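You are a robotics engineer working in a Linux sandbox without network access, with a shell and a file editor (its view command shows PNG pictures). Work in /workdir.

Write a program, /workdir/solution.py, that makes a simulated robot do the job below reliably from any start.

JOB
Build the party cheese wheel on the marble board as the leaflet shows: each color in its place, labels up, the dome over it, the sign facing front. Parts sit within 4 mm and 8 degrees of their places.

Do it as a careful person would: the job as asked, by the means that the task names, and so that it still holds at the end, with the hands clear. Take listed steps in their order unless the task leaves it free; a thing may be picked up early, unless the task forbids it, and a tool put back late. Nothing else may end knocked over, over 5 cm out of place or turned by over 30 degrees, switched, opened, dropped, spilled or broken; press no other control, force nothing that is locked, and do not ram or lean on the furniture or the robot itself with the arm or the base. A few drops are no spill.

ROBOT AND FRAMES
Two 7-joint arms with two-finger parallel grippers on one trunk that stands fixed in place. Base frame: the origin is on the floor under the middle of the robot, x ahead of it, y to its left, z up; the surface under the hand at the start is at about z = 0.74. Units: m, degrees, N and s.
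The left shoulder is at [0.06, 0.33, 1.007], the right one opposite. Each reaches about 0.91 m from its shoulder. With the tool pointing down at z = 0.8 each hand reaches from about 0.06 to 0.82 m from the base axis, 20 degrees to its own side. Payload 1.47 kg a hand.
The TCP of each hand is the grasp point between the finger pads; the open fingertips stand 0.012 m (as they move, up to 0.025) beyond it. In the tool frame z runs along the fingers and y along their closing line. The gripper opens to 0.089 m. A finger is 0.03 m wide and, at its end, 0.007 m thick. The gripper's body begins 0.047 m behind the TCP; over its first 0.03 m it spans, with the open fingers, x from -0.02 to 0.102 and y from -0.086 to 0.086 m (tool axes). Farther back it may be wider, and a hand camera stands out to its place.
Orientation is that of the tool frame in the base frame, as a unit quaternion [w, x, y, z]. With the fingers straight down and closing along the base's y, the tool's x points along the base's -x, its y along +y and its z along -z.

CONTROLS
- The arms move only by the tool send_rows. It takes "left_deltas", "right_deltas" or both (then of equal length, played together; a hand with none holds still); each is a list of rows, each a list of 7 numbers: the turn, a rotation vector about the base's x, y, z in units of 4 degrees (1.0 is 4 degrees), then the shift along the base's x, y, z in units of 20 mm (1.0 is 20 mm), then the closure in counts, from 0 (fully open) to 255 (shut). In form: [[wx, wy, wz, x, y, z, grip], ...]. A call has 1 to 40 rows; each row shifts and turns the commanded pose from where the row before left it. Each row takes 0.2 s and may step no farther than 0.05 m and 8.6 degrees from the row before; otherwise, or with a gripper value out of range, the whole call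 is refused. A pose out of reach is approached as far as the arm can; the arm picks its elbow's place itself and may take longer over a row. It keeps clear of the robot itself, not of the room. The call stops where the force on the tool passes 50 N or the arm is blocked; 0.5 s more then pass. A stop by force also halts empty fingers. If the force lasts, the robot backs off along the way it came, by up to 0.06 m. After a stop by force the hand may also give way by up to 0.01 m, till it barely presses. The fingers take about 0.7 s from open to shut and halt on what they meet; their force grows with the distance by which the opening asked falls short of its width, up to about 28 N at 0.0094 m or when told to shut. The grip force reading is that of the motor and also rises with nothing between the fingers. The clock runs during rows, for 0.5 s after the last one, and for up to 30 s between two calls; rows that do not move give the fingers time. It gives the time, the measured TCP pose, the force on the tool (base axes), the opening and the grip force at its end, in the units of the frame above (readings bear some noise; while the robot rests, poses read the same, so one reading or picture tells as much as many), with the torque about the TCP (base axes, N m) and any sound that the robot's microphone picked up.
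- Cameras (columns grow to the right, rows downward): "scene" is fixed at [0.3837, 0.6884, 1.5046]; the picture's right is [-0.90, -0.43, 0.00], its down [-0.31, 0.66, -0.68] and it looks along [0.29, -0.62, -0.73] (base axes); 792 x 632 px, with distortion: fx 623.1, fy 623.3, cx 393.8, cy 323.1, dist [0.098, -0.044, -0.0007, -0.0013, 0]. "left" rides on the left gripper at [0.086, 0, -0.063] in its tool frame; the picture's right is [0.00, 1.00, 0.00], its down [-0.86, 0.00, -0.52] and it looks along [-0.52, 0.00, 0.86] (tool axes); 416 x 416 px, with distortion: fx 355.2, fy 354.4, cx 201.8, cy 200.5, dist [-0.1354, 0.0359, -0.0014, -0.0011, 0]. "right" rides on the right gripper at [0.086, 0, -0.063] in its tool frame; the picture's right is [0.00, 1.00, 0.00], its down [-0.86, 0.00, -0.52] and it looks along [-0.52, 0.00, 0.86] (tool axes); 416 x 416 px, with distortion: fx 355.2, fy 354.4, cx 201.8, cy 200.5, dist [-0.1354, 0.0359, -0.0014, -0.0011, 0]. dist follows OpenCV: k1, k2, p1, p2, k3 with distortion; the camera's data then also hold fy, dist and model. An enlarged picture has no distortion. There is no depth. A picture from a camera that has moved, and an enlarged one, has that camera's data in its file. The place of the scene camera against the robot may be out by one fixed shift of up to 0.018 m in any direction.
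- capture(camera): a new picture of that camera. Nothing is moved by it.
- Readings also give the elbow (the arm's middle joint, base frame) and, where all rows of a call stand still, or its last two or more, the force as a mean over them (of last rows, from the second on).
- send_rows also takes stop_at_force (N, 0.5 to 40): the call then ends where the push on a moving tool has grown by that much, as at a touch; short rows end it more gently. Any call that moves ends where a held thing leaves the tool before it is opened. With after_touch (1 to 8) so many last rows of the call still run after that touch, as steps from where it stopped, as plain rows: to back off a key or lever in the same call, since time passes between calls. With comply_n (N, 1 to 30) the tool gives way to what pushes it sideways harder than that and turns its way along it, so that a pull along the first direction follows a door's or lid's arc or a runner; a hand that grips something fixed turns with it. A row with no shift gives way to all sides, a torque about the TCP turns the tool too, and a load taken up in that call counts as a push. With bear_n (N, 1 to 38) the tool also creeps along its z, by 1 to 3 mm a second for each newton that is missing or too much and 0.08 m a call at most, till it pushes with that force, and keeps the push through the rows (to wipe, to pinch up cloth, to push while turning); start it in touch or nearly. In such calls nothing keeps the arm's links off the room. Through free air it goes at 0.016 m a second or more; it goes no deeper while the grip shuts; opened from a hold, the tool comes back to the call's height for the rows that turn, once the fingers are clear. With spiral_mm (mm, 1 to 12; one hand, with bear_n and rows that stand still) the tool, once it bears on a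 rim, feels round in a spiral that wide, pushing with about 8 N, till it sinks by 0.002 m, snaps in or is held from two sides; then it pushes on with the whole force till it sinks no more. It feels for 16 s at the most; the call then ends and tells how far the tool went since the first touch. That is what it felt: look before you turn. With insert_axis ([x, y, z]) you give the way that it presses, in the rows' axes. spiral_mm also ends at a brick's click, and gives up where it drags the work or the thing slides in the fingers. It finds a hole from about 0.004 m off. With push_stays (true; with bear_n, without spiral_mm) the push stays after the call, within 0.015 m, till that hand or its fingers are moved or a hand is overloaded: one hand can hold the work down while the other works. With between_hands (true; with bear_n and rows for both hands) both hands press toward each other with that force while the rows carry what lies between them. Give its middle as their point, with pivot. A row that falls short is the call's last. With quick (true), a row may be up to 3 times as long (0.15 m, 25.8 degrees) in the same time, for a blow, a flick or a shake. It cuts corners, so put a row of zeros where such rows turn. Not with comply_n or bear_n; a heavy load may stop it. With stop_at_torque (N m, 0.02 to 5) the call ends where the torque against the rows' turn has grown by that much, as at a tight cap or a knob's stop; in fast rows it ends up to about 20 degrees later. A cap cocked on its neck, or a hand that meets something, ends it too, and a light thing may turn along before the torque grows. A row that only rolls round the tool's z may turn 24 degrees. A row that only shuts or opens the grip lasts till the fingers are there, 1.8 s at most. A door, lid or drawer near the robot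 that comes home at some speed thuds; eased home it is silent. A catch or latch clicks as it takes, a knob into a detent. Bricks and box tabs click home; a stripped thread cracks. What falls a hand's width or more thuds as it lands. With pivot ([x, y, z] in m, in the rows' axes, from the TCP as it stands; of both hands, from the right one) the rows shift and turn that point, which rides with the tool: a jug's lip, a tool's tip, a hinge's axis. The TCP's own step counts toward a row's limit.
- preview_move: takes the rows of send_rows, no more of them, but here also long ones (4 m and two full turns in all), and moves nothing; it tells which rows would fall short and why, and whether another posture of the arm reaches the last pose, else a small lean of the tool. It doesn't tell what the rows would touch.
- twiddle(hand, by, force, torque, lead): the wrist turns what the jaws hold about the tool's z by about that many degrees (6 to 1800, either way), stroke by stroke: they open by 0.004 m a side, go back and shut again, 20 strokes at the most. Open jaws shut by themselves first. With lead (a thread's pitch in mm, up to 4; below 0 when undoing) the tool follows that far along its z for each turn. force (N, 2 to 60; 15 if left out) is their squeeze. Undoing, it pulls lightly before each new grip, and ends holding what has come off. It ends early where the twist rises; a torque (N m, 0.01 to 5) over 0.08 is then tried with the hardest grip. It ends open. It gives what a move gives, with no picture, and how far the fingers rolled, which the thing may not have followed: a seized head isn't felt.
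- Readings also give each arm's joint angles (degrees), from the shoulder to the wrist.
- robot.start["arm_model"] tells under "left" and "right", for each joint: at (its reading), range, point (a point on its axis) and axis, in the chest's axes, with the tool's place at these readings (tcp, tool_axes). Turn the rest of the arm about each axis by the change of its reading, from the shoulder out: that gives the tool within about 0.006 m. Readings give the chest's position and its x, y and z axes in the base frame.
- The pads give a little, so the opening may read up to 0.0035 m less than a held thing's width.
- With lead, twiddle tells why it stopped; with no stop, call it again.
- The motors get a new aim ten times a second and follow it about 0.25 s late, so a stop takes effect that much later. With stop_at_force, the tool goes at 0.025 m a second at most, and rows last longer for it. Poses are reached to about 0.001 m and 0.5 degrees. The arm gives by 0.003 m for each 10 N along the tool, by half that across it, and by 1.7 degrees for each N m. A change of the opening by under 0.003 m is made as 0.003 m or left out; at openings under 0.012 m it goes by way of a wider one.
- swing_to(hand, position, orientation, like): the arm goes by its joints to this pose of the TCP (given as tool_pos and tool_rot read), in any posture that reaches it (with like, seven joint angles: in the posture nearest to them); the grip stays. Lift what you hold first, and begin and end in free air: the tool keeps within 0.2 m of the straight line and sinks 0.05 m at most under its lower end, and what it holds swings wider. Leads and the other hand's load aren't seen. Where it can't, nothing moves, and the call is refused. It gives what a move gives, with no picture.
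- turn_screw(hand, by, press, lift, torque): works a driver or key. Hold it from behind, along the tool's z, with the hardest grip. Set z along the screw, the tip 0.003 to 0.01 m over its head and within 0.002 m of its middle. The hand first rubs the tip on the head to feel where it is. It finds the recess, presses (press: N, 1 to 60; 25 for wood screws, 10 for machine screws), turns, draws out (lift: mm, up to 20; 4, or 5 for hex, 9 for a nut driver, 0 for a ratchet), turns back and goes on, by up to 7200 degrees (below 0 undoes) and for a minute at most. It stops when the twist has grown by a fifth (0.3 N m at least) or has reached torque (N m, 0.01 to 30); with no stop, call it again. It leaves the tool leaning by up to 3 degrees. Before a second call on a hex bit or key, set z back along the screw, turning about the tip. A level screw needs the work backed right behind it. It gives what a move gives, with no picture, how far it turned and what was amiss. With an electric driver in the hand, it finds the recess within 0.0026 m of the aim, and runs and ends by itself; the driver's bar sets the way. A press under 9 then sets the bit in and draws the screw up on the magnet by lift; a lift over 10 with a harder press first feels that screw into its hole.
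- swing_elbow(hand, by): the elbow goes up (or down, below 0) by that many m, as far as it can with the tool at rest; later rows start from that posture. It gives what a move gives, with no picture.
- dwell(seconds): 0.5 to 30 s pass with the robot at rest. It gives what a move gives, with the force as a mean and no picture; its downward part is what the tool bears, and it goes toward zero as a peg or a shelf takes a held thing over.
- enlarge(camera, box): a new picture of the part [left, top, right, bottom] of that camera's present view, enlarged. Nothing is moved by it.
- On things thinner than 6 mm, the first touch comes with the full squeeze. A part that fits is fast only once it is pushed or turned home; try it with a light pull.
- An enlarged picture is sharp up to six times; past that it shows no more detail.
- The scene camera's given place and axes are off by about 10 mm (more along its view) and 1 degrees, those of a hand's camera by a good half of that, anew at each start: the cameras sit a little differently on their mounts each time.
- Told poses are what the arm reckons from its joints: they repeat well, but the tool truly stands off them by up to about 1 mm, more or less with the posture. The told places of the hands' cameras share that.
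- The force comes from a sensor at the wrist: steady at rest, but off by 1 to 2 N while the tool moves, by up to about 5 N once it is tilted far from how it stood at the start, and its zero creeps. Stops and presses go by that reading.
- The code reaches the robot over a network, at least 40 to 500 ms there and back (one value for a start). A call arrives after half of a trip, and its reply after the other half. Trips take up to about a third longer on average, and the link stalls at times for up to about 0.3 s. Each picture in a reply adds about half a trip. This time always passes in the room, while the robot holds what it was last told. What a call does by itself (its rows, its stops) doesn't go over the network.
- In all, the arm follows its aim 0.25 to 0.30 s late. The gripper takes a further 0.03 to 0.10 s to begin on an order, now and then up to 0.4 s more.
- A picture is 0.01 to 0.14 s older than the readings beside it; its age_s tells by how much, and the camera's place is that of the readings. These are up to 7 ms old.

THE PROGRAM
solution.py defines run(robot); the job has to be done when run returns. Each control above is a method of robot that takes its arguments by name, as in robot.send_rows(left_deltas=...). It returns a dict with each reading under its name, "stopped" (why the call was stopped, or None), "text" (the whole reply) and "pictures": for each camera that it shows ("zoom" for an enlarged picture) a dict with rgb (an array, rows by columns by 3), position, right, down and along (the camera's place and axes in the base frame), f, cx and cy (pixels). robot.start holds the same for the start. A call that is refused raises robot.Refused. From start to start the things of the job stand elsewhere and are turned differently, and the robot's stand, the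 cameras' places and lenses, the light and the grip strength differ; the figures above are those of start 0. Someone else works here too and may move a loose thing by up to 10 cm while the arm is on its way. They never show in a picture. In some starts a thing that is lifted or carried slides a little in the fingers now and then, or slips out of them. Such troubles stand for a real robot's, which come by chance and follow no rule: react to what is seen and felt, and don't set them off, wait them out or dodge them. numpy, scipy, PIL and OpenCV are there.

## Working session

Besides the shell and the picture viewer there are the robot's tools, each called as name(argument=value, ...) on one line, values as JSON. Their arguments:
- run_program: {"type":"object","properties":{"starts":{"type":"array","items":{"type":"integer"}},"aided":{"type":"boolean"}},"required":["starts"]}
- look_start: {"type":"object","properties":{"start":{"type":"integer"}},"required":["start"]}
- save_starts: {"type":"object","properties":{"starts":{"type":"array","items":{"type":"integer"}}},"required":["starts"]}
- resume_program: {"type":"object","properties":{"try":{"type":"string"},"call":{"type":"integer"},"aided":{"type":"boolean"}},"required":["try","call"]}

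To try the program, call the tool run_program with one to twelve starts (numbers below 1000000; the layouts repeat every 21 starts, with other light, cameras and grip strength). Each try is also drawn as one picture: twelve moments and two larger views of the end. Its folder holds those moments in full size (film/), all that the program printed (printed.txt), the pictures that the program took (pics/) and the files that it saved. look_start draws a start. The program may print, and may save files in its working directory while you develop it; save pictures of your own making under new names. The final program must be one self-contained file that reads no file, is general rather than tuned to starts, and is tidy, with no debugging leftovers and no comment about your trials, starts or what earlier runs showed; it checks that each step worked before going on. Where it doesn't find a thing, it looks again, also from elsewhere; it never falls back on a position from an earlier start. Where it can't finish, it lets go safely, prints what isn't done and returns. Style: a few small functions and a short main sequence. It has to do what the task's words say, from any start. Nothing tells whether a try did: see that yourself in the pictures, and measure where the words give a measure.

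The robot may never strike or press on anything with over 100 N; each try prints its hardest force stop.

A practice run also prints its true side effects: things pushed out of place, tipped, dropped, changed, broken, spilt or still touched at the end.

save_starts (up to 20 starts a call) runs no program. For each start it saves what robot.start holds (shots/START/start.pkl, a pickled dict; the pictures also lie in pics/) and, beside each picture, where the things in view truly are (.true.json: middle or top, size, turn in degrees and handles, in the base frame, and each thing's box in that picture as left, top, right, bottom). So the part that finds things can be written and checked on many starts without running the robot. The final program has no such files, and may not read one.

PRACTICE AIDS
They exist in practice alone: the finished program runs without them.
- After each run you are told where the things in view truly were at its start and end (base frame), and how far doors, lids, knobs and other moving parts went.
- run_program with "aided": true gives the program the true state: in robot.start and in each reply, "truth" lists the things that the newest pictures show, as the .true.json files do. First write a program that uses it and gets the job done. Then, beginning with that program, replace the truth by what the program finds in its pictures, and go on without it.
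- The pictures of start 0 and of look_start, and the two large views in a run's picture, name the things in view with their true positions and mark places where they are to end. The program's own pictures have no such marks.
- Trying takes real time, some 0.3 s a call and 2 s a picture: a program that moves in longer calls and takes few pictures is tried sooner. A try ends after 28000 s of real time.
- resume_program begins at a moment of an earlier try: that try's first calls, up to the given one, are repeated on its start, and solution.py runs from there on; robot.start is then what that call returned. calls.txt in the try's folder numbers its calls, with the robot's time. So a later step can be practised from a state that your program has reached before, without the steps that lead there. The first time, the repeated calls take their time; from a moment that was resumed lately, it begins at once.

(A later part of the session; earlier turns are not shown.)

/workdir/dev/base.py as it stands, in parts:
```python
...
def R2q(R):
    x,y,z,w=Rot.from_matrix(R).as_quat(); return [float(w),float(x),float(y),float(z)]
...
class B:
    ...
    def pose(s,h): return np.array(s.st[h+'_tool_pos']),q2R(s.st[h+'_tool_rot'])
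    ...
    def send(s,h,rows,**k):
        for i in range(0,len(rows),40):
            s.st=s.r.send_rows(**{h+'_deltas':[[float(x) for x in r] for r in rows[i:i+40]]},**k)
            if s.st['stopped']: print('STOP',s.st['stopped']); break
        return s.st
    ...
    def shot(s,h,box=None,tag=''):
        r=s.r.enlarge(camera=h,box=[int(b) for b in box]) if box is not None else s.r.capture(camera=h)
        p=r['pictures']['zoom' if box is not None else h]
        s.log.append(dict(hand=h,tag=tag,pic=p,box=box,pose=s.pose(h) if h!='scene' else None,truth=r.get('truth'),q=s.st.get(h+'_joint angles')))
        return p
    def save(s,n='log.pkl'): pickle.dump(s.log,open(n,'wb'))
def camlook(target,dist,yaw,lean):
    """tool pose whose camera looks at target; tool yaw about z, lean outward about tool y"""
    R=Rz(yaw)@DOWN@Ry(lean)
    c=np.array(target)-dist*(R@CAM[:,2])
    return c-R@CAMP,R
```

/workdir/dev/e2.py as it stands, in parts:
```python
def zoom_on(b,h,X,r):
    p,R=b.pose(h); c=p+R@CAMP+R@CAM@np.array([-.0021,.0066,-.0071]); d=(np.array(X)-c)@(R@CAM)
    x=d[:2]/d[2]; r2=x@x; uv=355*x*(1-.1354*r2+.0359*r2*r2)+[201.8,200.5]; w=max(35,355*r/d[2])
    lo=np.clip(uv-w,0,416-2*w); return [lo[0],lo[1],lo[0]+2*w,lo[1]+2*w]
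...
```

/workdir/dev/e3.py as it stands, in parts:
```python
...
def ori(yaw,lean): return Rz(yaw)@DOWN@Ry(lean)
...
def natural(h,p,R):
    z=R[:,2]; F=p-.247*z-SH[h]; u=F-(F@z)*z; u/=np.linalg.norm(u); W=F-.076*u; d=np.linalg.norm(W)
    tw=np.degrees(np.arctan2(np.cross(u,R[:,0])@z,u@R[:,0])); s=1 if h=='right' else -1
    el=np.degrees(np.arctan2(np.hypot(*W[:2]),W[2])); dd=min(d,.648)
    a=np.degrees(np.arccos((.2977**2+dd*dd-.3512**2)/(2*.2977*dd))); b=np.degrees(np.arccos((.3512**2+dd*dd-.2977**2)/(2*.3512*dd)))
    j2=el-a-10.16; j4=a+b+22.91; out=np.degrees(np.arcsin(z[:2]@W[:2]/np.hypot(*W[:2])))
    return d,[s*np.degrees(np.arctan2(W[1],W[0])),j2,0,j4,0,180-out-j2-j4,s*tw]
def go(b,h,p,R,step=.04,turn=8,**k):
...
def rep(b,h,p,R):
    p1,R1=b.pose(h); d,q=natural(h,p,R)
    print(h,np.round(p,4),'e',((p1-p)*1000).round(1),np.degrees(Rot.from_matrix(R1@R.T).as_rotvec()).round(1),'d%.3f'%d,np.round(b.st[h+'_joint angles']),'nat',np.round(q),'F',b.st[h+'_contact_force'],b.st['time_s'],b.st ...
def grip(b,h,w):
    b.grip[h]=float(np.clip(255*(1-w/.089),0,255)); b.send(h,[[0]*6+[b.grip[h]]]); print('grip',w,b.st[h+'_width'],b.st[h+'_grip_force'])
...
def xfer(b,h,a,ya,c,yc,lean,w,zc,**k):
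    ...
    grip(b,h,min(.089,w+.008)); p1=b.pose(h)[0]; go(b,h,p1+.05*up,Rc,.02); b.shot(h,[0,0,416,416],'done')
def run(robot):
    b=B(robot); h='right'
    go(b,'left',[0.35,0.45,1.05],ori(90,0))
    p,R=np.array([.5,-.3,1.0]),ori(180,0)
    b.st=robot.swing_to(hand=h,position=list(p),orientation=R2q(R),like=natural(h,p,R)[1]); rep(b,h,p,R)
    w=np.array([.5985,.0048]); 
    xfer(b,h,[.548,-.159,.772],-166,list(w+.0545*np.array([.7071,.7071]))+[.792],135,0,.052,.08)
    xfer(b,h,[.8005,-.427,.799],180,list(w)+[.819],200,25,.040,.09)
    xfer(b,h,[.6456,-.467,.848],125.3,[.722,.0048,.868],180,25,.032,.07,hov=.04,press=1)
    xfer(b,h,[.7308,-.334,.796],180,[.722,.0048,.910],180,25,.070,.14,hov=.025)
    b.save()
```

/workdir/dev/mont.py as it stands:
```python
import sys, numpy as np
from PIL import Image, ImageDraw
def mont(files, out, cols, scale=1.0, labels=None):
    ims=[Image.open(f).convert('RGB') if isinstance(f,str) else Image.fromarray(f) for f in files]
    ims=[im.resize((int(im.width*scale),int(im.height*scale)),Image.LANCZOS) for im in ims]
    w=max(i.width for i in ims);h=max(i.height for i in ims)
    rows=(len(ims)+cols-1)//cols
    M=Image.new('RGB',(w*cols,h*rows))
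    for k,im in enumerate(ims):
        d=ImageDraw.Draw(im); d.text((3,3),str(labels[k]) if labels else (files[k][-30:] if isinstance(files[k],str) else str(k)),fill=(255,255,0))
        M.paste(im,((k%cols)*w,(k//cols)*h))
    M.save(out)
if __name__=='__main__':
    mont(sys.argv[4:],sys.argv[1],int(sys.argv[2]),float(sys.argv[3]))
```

View /workdir/dev/m1.png

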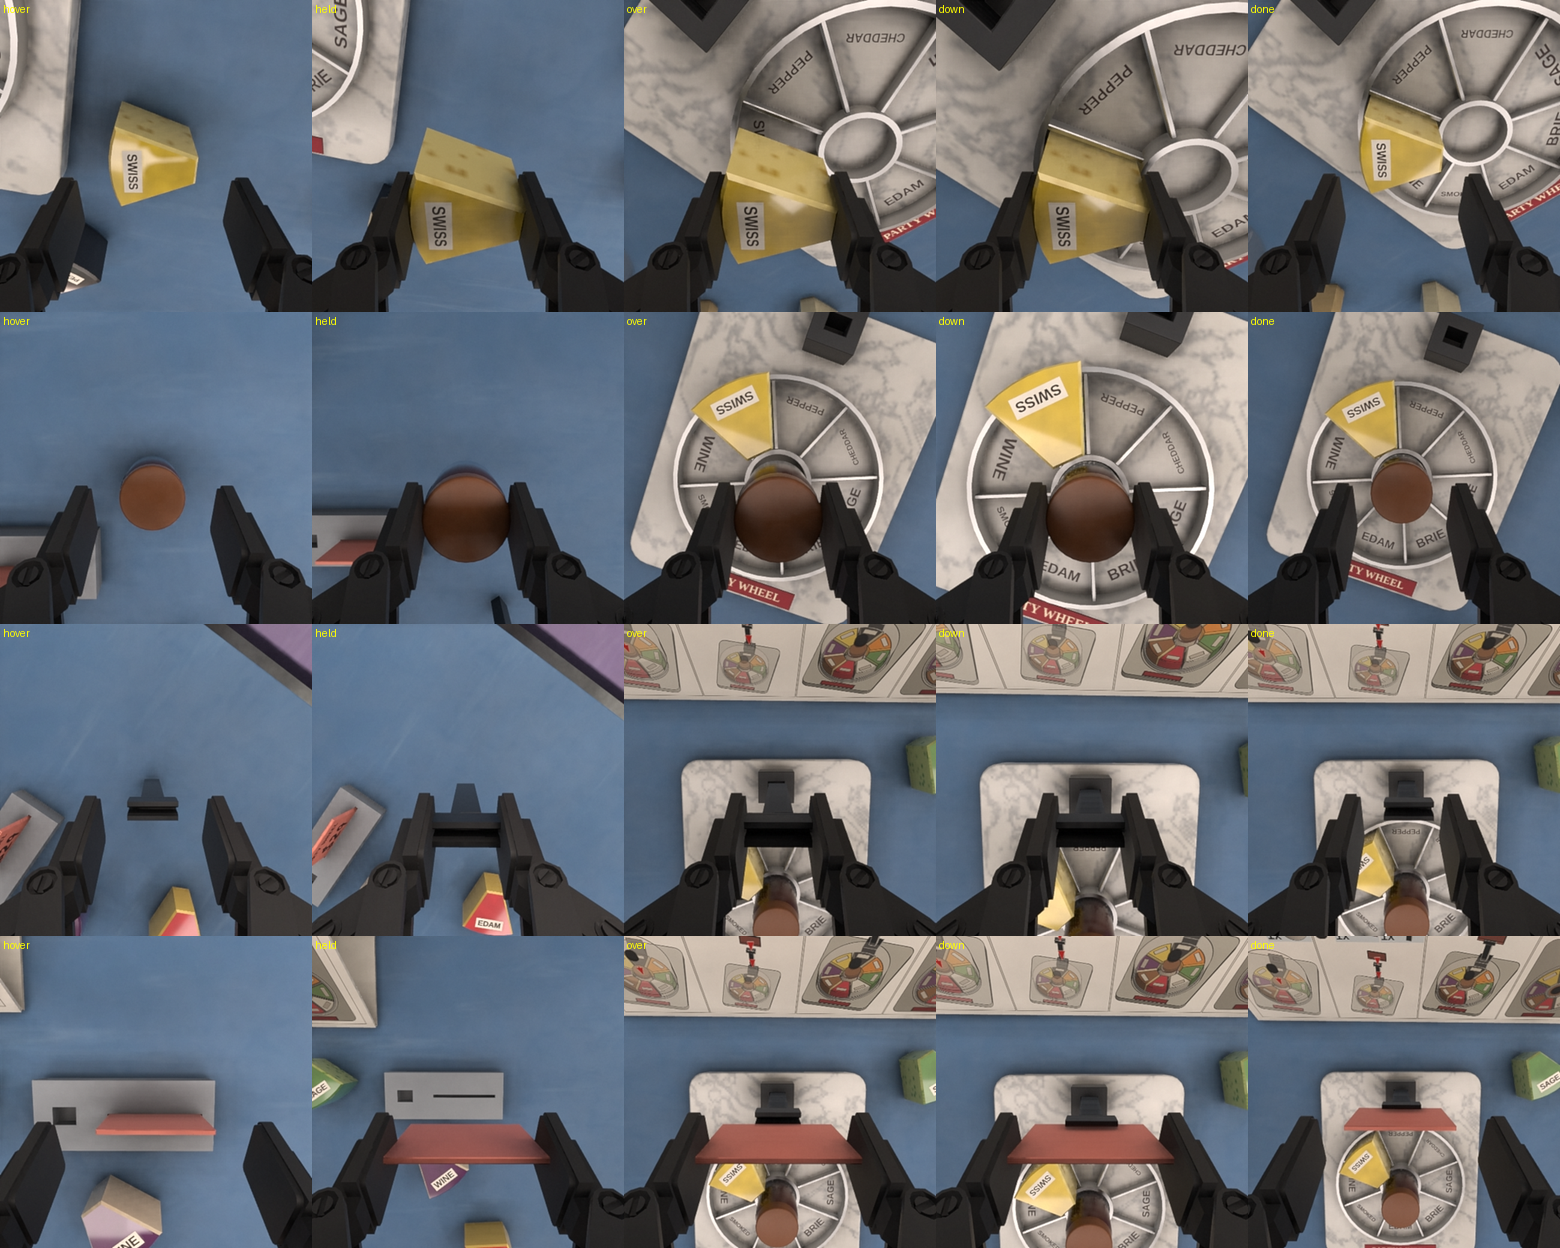

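```bash
cd /workdir; python3 - <<'E'
s=open('dev/e3.py').read()
z=open('dev/e2.py').read()
s=s[:s.index('def run(robot)')]+z[:z.index('def run(robot)')]+'''
def run(robot):
    b=B(robot)
    for h,sg in (('left',1),('right',-1)):
        p,R=np.array([.35,.42*sg,1.06]),ori(180,0)
        b.st=robot.swing_to(hand=h,position=list(p),orientation=R2q(R),like=natural(h,p,R)[1]); rep(b,h,p,R)
    h='right'
    p,R=camlook([.91,-.1,.9],.3,180,80); go(b,h,p,R)
    for k in range(3): b.st=robot.dwell(seconds=.5); rep(b,h,p,R)
    b.shot(h,[0,0,416,416],'leaf'); print([t for t in b.log[-1]['truth'] if 'leaf' in t['name']] if isinstance(b.log[-1]['truth'],list) else b.log[-1]['truth'])
    b.shot(h,[230,80,370,220],'leaf')
    p,R=camlook([.85,0,.8],.42,190,45); go(b,h,p,R); b.shot(h,[0,0,416,416],'leaf')
    xfer(b,h,[.6456,-.467,.848],125.3,[.722,.0048,.868],180,25,.032,.07,hov=.04)
    R=ori(180,25); grip(b,h,0); go(b,h,np.array([.722,.0048,.895])-R[:,2]*.0246-[.004,0,0],R); 
    for f in (5,15,30):
        b.send(h,[[0]*6+[255]]*8,bear_n=f,insert_axis=[0,0,-1]) if 0 else None
        p0=b.pose(h)[0]; go(b,h,p0-[0,0,.02],R,.004,stop_at_force=f); go(b,h,p0,R)
    go(b,h,[.35,-.42,1.06],ori(180,0))
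    h='left'
    for yaw,lean in ((180,60),(120,10),(240,10)):
        p,R=camlook([.7,.337,.8],.3,yaw,lean); go(b,h,p,R); b.shot(h,[0,0,416,416],'dome'); b.shot(h,zoom_on(b,h,[.7,.337,.84],.04),'knob')
    xfer(b,h,[.7,.337,.841],180,[.5985,.0048,.861],150,25,.029,.11,hov=.05)
    b.save()
'''
open('dev/e4.py','w').write(s)
E
cat dev/base.py dev/e4.py > solution.py
```

```text
(no output)
```

run_program(starts=[3], aided=true)

```text
start 3: the program ran to its end; ended at 105 s after 66 calls; force stops 0; side effects: none; picture: runs/008_start3/film.png
truly, at the start (base frame, m): edam cheese piece middle [0.539, -0.366, 0.762], turned -154.0 degrees; brie cheese piece middle [0.418, 0.195, 0.762], turned -113.0 degrees; sage cheese piece middle [0.747, -0.166, 0.762], turned -56.0 degrees; cheddar cheese piece middle [0.529, 0.411, 0.762], turned -50.0 degrees; pepper cheese piece middle [0.423, -0.11, 0.762], turned 61.0 degrees; swiss cheese piece middle [0.548, -0.159, 0.762], turned -166.0 degrees; wine cheese piece middle [0.647, -0.304, 0.762], turned -52.0 degrees; smoked cheese piece middle [0.525, 0.304, 0.762], turned 160.0 degrees; fig jam jar middle [0.801, -0.427, 0.772], turned -147.0 degrees; cheese dome middle [0.7, 0.337, 0.794], turned -91.0 degrees; sign post middle [0.646, -0.467, 0.798], turned 35.0 degrees; wheel price sign middle [0.731, -0.334, 0.779], turned -90.0 degrees; marble board middle [0.618, 0.005, 0.763], turned -90.0 degrees; sign block middle [0.73, -0.31, 0.751], turned -90.0 degrees
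truly, at the end (base frame, m): edam cheese piece middle [0.539, -0.366, 0.762], turned -154.0 degrees; brie cheese piece middle [0.418, 0.195, 0.762], turned -113.0 degrees; sage cheese piece middle [0.747, -0.166, 0.762], turned -56.0 degrees; cheddar cheese piece middle [0.529, 0.411, 0.762], turned -50.0 degrees; pepper cheese piece middle [0.423, -0.11, 0.762], turned 61.0 degrees; swiss cheese piece middle [0.548, -0.159, 0.762], turned -166.0 degrees; wine cheese piece middle [0.647, -0.304, 0.762], turned -52.0 degrees; smoked cheese piece middle [0.525, 0.304, 0.762], turned 160.0 degrees; fig jam jar middle [0.801, -0.427, 0.772], turned -147.0 degrees; cheese dome middle [0.599, 0.005, 0.814], turned -121.0 degrees; sign post middle [0.722, 0.005, 0.822], turned 90.0 degrees; wheel price sign middle [0.731, -0.334, 0.779], turned -90.0 degrees; marble board middle [0.618, 0.005, 0.763], turned -90.0 degrees; party wheel leaflet middle [0.91, -0.017, 0.873], turned -91.0 degrees; sign block middle [0.73, -0.31, 0.751], turned -90.0 degrees
at [ 0. 35.  0. 64.  0. 76. 57.] F [-0.1, 0.3, 0.3] 79.5 
grip 0.049 0.0489 0.0
left [0.6937 0.337  0.92  ] e [-0.7 -0.8  0.4] [-0.  -0.7 -0.4] d0.472 [ 130.  -31. -125.  108.  -44.   34.   28.] nat [ -1.  19.   0. 110.   0.  26.  -1.] F [0.2, 0.0, 0.0] 83.7 
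left [0.6937 0.337  0.8946] e [0.2 0.5 0.1] [0.  0.5 0.4] d0.467 [ 132.  -33. -128.  107.  -47.   33.   31.] nat [ -1.  21.   0. 111.   0.  22.  -1.] F [-0.1, 0.0, -0.2] 84.7 
left [0.6937 0.337  0.8546] e [ 0.1 -0.5 -0.5] [-0.2  0.  -0. ] d0.462 [ 135.  -37. -132.  108.  -53.   28.   35.] nat [ -1.  25.   0. 112.   0.  17.  -1.] F [-0.1, 0.2, 0.0] 86.8 
left [0.6937 0.337  0.8546] e [0.5 0.6 0.6] [ 0.3 -0.2 -0.2] d0.462 [ 135.  -37. -132.  108.  -54.   28.   35.] nat [ -1.  25.   0. 112.   0.  17.  -1.] F [0.2, 0.0, 0.3] 87.9 
grip 0 0.03 22.2
left [0.6937 0.337  0.9646] e [-0.9  0.2 -0.7] [-0.1  0.  -0.1] d0.484 [ 126.  -29. -119.  105.  -39.   40.   24.] nat [ -1.  16.   0. 107.   0.  33.  -1.] F [0.0, 0.9, -2.1] 91.2 
left [0.593  0.008  0.9646] e [ 0.4 -0.1  0.8] [-0.  -0.2  0.3] d0.474 [ 153.  -30. -113.  107.  -45.   41.   30.] nat [ 31.  14.   0. 110.   0.  32.   1.] F [0.1, 0.3, -1.9] 95.1 
left [0.593  0.008  0.9246] e [-0.2  0.  -0.1] [ 0.3  0.2 -0.1] d0.463 [ 157.  -32. -119.  109.  -48.   37.   33.] nat [ 31.  17.   0. 112.   0.  26.   1.] F [0.2, 0.1, -2.1] 96.6 
left [0.593  0.008  0.9246] e [-0.3  0.4  0.1] [-0.4  0.1 -0.1] d0.463 [ 156.  -32. -118.  109.  -48.   36.   33.] nat [ 31.  17.   0. 112.   0.  26.   1.] F [0.2, 0.2, -2.4] 97.7 
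STOP stopped in row 11 (left hand): the force on the tool changed by as much as was asked; the commanded pose now lies on the row's line, as far along as the tool got
left [0.593  0.008  0.8706] e [ 1.1 -0.5  4.6] [ 0.1 -0.1 -0.1] d0.453 [ 161.  -36. -125.  110.  -56.   32.   38.] nat [ 31.  22.   0. 115.   0.  18.   1.] F [0.1, 0.5, -1.9] 101.5 
143.2, 131.1, -26.2, 90.0, 11.7]
right_elbow: [-0.0671, -0.4721, 1.2349]
left joints allow a turn about the tool's z of: [220.0, -140.0]
chest position: [0.0001, 0.0, 1.0071]
chest axes: [[1.0, 0.0, 0.0], [0.0, 1.0, 0.0], [0.0, 0.0, 1.0]]
stopped in row 11 (left hand): the force on the tool changed by as much as was asked; the commanded pose now lies on the row's line, as far along as the tool got
grip 0.037000000000000005 0.0373 0.0
left [0.5933 0.0079 0.9256] e [ 0.9  0.5 -0.4] [0.2 0.1 0.4] d0.463 [ 156.  -33. -118.  109.  -50.   38.   34.] nat [ 31.  17.   0. 112.   0.  26.   1.] F [1.0, 0.4, 0.4] 104.7
```

```bash
cd /workdir; sed -n '1,9p' runs/008_start3/printed.txt | cut -c1-250; grep -E "^(right|left) \[" runs/008_start3/printed.txt | sed -n '19,32p' | cut -c1-170; cd dev;  python3 - <<'E'
import pickle
from mont import mont
L=pickle.load(open('../runs/008_start3/log.pkl','rb'))
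L=L[:3]+L[8:12]+L[14:]
mont([l['pic']['rgb'] for l in L],'m1.png',4,.9,[l['tag'] for l in L])
E
```

```text
left [0.35 0.42 1.06] e [-0.2  0.1  0.3] [-0.1  0.   0.2] d0.377 [-17. -34.  -0. 132.   0.  82. -17.] nat [-17. -34.   0. 133.   0.  82. -17.] F [-0.4, 0.1, -0.2] 3.5 
right [ 0.35 -0.42  1.06] e [-0.1  0.3  0.2] [ 0.1 -0.  -0.1] d0.377 [-18. -34.   0. 132.   0.  82. -17.] nat [-17. -34.   0. 133.   0.  82. -17.] F [0.1, 0.4, -0.1] 7.1 
right [ 0.7314 -0.1     1.002 ] e [-1.2 -0.1 -0.2] [-0.2  0.1  0. ] d0.452 [-102.  -61.  109.  115.    9.  -31.   51.] nat [ 21.  28.   0. 115.   0. -30.  64.] F [-0.2, -0.4, 0.3] 10.6 
right [ 0.7314 -0.1     1.002 ] e [-0.3 -0.3 -0.5] [-0.2  0.1  0.1] d0.452 [-102.  -61.  110.  115.    9.  -31.   51.] nat [ 21.  28.   0. 115.   0. -30.  64.] F [-0.1, -0.2, 0.0] 11.9 
right [ 0.7314 -0.1     1.002 ] e [-0.3 -0.4 -0.5] [-0.2  0.1  0.1] d0.452 [-102.  -61.  110.  115.    9.  -31.   51.] nat [ 21.  28.   0. 115.   0. -30.  64.] F [-0.2, -0.4, 0.2] 13.2 
right [ 0.7314 -0.1     1.002 ] e [-0.3 -0.4 -0.5] [-0.3  0.1  0. ] d0.452 [-102.  -61.  110.  115.    9.  -31.   51.] nat [ 21.  28.   0. 115.   0. -30.  64.] F [-0.4, -0.4, 0.2] 14.6 
[{'name': 'party wheel leaflet', 'centre': [0.91, -0.017, 0.873], 'size': [0.42, 0.193, 0.265], 'yaw': -91.0, 'tilt': 0, 'foot_top_z': [0.74, 1.005]}]
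right [ 0.7354 -0.0202  1.1025] e [ 0.2  0.2 -0.3] [-0.1 -0.1 -0.4] d0.564 [-133.  -26.  154.   82.   -4.   30.   20.] nat [28. 25.  0. 82.  0. 31. 18.] F [-0.1, 0.1, -0.1] 17.4 
right [ 0.7356 -0.02    1.1022] e [0.  0.  0.5] [ 0.1 -0.1  0. ] d0.564 [-133.  -26.  154.   82.   -3.   30.   21.] nat [29. 25.  0. 82.  0. 31. 19.] F [-0.3, 0.0, 0.3] 19.0 
right [0.7076 0.0048 0.9173] e [0.5 0.1 0.5] [ 0.  -0.2 -0.1] d0.577 [-128.  -44.  148.   77.   12.   42.   25.] nat [31. 39.  0. 77.  0. 42. 31.] F [-0.1, -0.1, 0.2] 49.
right [0.7081 0.0049 0.8978] e [1.  0.3 5.3] [ 0.2  0.2 -0.1] d0.574 [-129.  -44.  150.   78.   11.   41.   25.] nat [31. 41.  0. 79.  0. 39. 32.] F [-0.1, 0.0, 1.1] 52.3
right [0.7081 0.0049 0.9178] e [-1.3 -0.4  0.1] [-0.  -0.1  0. ] d0.578 [-128.  -43.  149.   78.   11.   42.   25.] nat [31. 40.  0. 77.  0. 42. 31.] F [0.0, -0.1, -0.1] 
right [0.7068 0.0045 0.8979] e [1.6 0.6 4.6] [ 0.1 -0.7 -0.1] d0.573 [-128.  -44.  149.   79.   12.   40.   25.] nat [31. 40.  0. 79.  0. 39. 32.] F [-0.6, -0.5, 5.9] 55.
right [0.7068 0.0045 0.9179] e [-1.4 -0.7 -5.4] [-0.1  0.5 -0. ] d0.577 [-128.  -44.  149.   78.   12.   42.   25.] nat [31. 39.  0. 78.  0. 42. 31.] F [0.1, -0.4, 0.1] 5
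right [0.7054 0.0038 0.8925] e [1.5 0.6 9.4] [ 0.1 -0.2  0. ] d0.571 [-128.  -44.  148.   79.   13.   40.   25.] nat [31. 40.  0. 80.  0. 38. 32.] F [-0.9, -0.5, 9.0] 58.
right [0.7054 0.0038 0.9125] e [-1.5 -0.4 -8.8] [-0.1  0.5 -0. ] d0.574 [-128.  -43.  150.   79.   11.   41.   26.] nat [31. 39.  0. 79.  0. 41. 31.] F [-0.3, 0.2, 0.2] 6
right [ 0.35 -0.42  1.06] e [ 0.1  0.9 -0.8] [ 0.3 -0.3  0.2] d0.377 [-141.   48.  143.  131.  -26.   90.   12.] nat [-17. -34.   0. 133.   0.  82. -17.] F [0.1, -0.1, 0.
left [0.5671 0.337  0.957 ] e [-0.  -0.7 -0.6] [0.  0.2 0.4] d0.255 [ 34.  -0. -36. 157.  -1. -37.   0.] nat [ -1.  -0.   0. 157.   0. -37.  -2.] F [0.2, 0.5, 0.2] 66.4 
left [0.7174 0.3068 1.0027] e [-1.   1.5  0.6] [-0.1  0.3 -0.3] d0.607 [ 145.  -50. -114.   62.  -38.   83.  -42.] nat [ -2.  35.   0.  65.   0.  76. -58.] F [0.0, 0.1, 0
left [0.7174 0.3672 1.0027] e [0.8 0.5 0.5] [0.1 0.1 0.2] d0.606 [ 156.  -41. -139.   62.  -35.   82.   73.] nat [ 0. 35.  0. 65.  0. 76. 57.] F [0.0, 0.6, 0.1] 76.7 
left [0.7182 0.3677 1.0032] e [ 0.1  0.2 -0.9] [-0.1 -0.1 -0.1] d0.608 [ 156.  -41. -139.   63.  -35.   82.   73.] nat [ 0. 35.  0. 64.  0. 76. 57.] F [-0.1, 0.3, 0.3] 79
left [0.6937 0.337  0.92  ] e [-0.7 -0.8  0.4] [-0.  -0.7 -0.4] d0.472 [ 130.  -31. -125.  108.  -44.   34.   28.] nat [ -1.  19.   0. 110.   0.  26.  -1.] F [0.2, 0.0, 0
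left [0.6937 0.337  0.8946] e [0.2 0.5 0.1] [0.  0.5 0.4] d0.467 [ 132.  -33. -128.  107.  -47.   33.   31.] nat [ -1.  21.   0. 111.   0.  22.  -1.] F [-0.1, 0.0, -0.2] 
```

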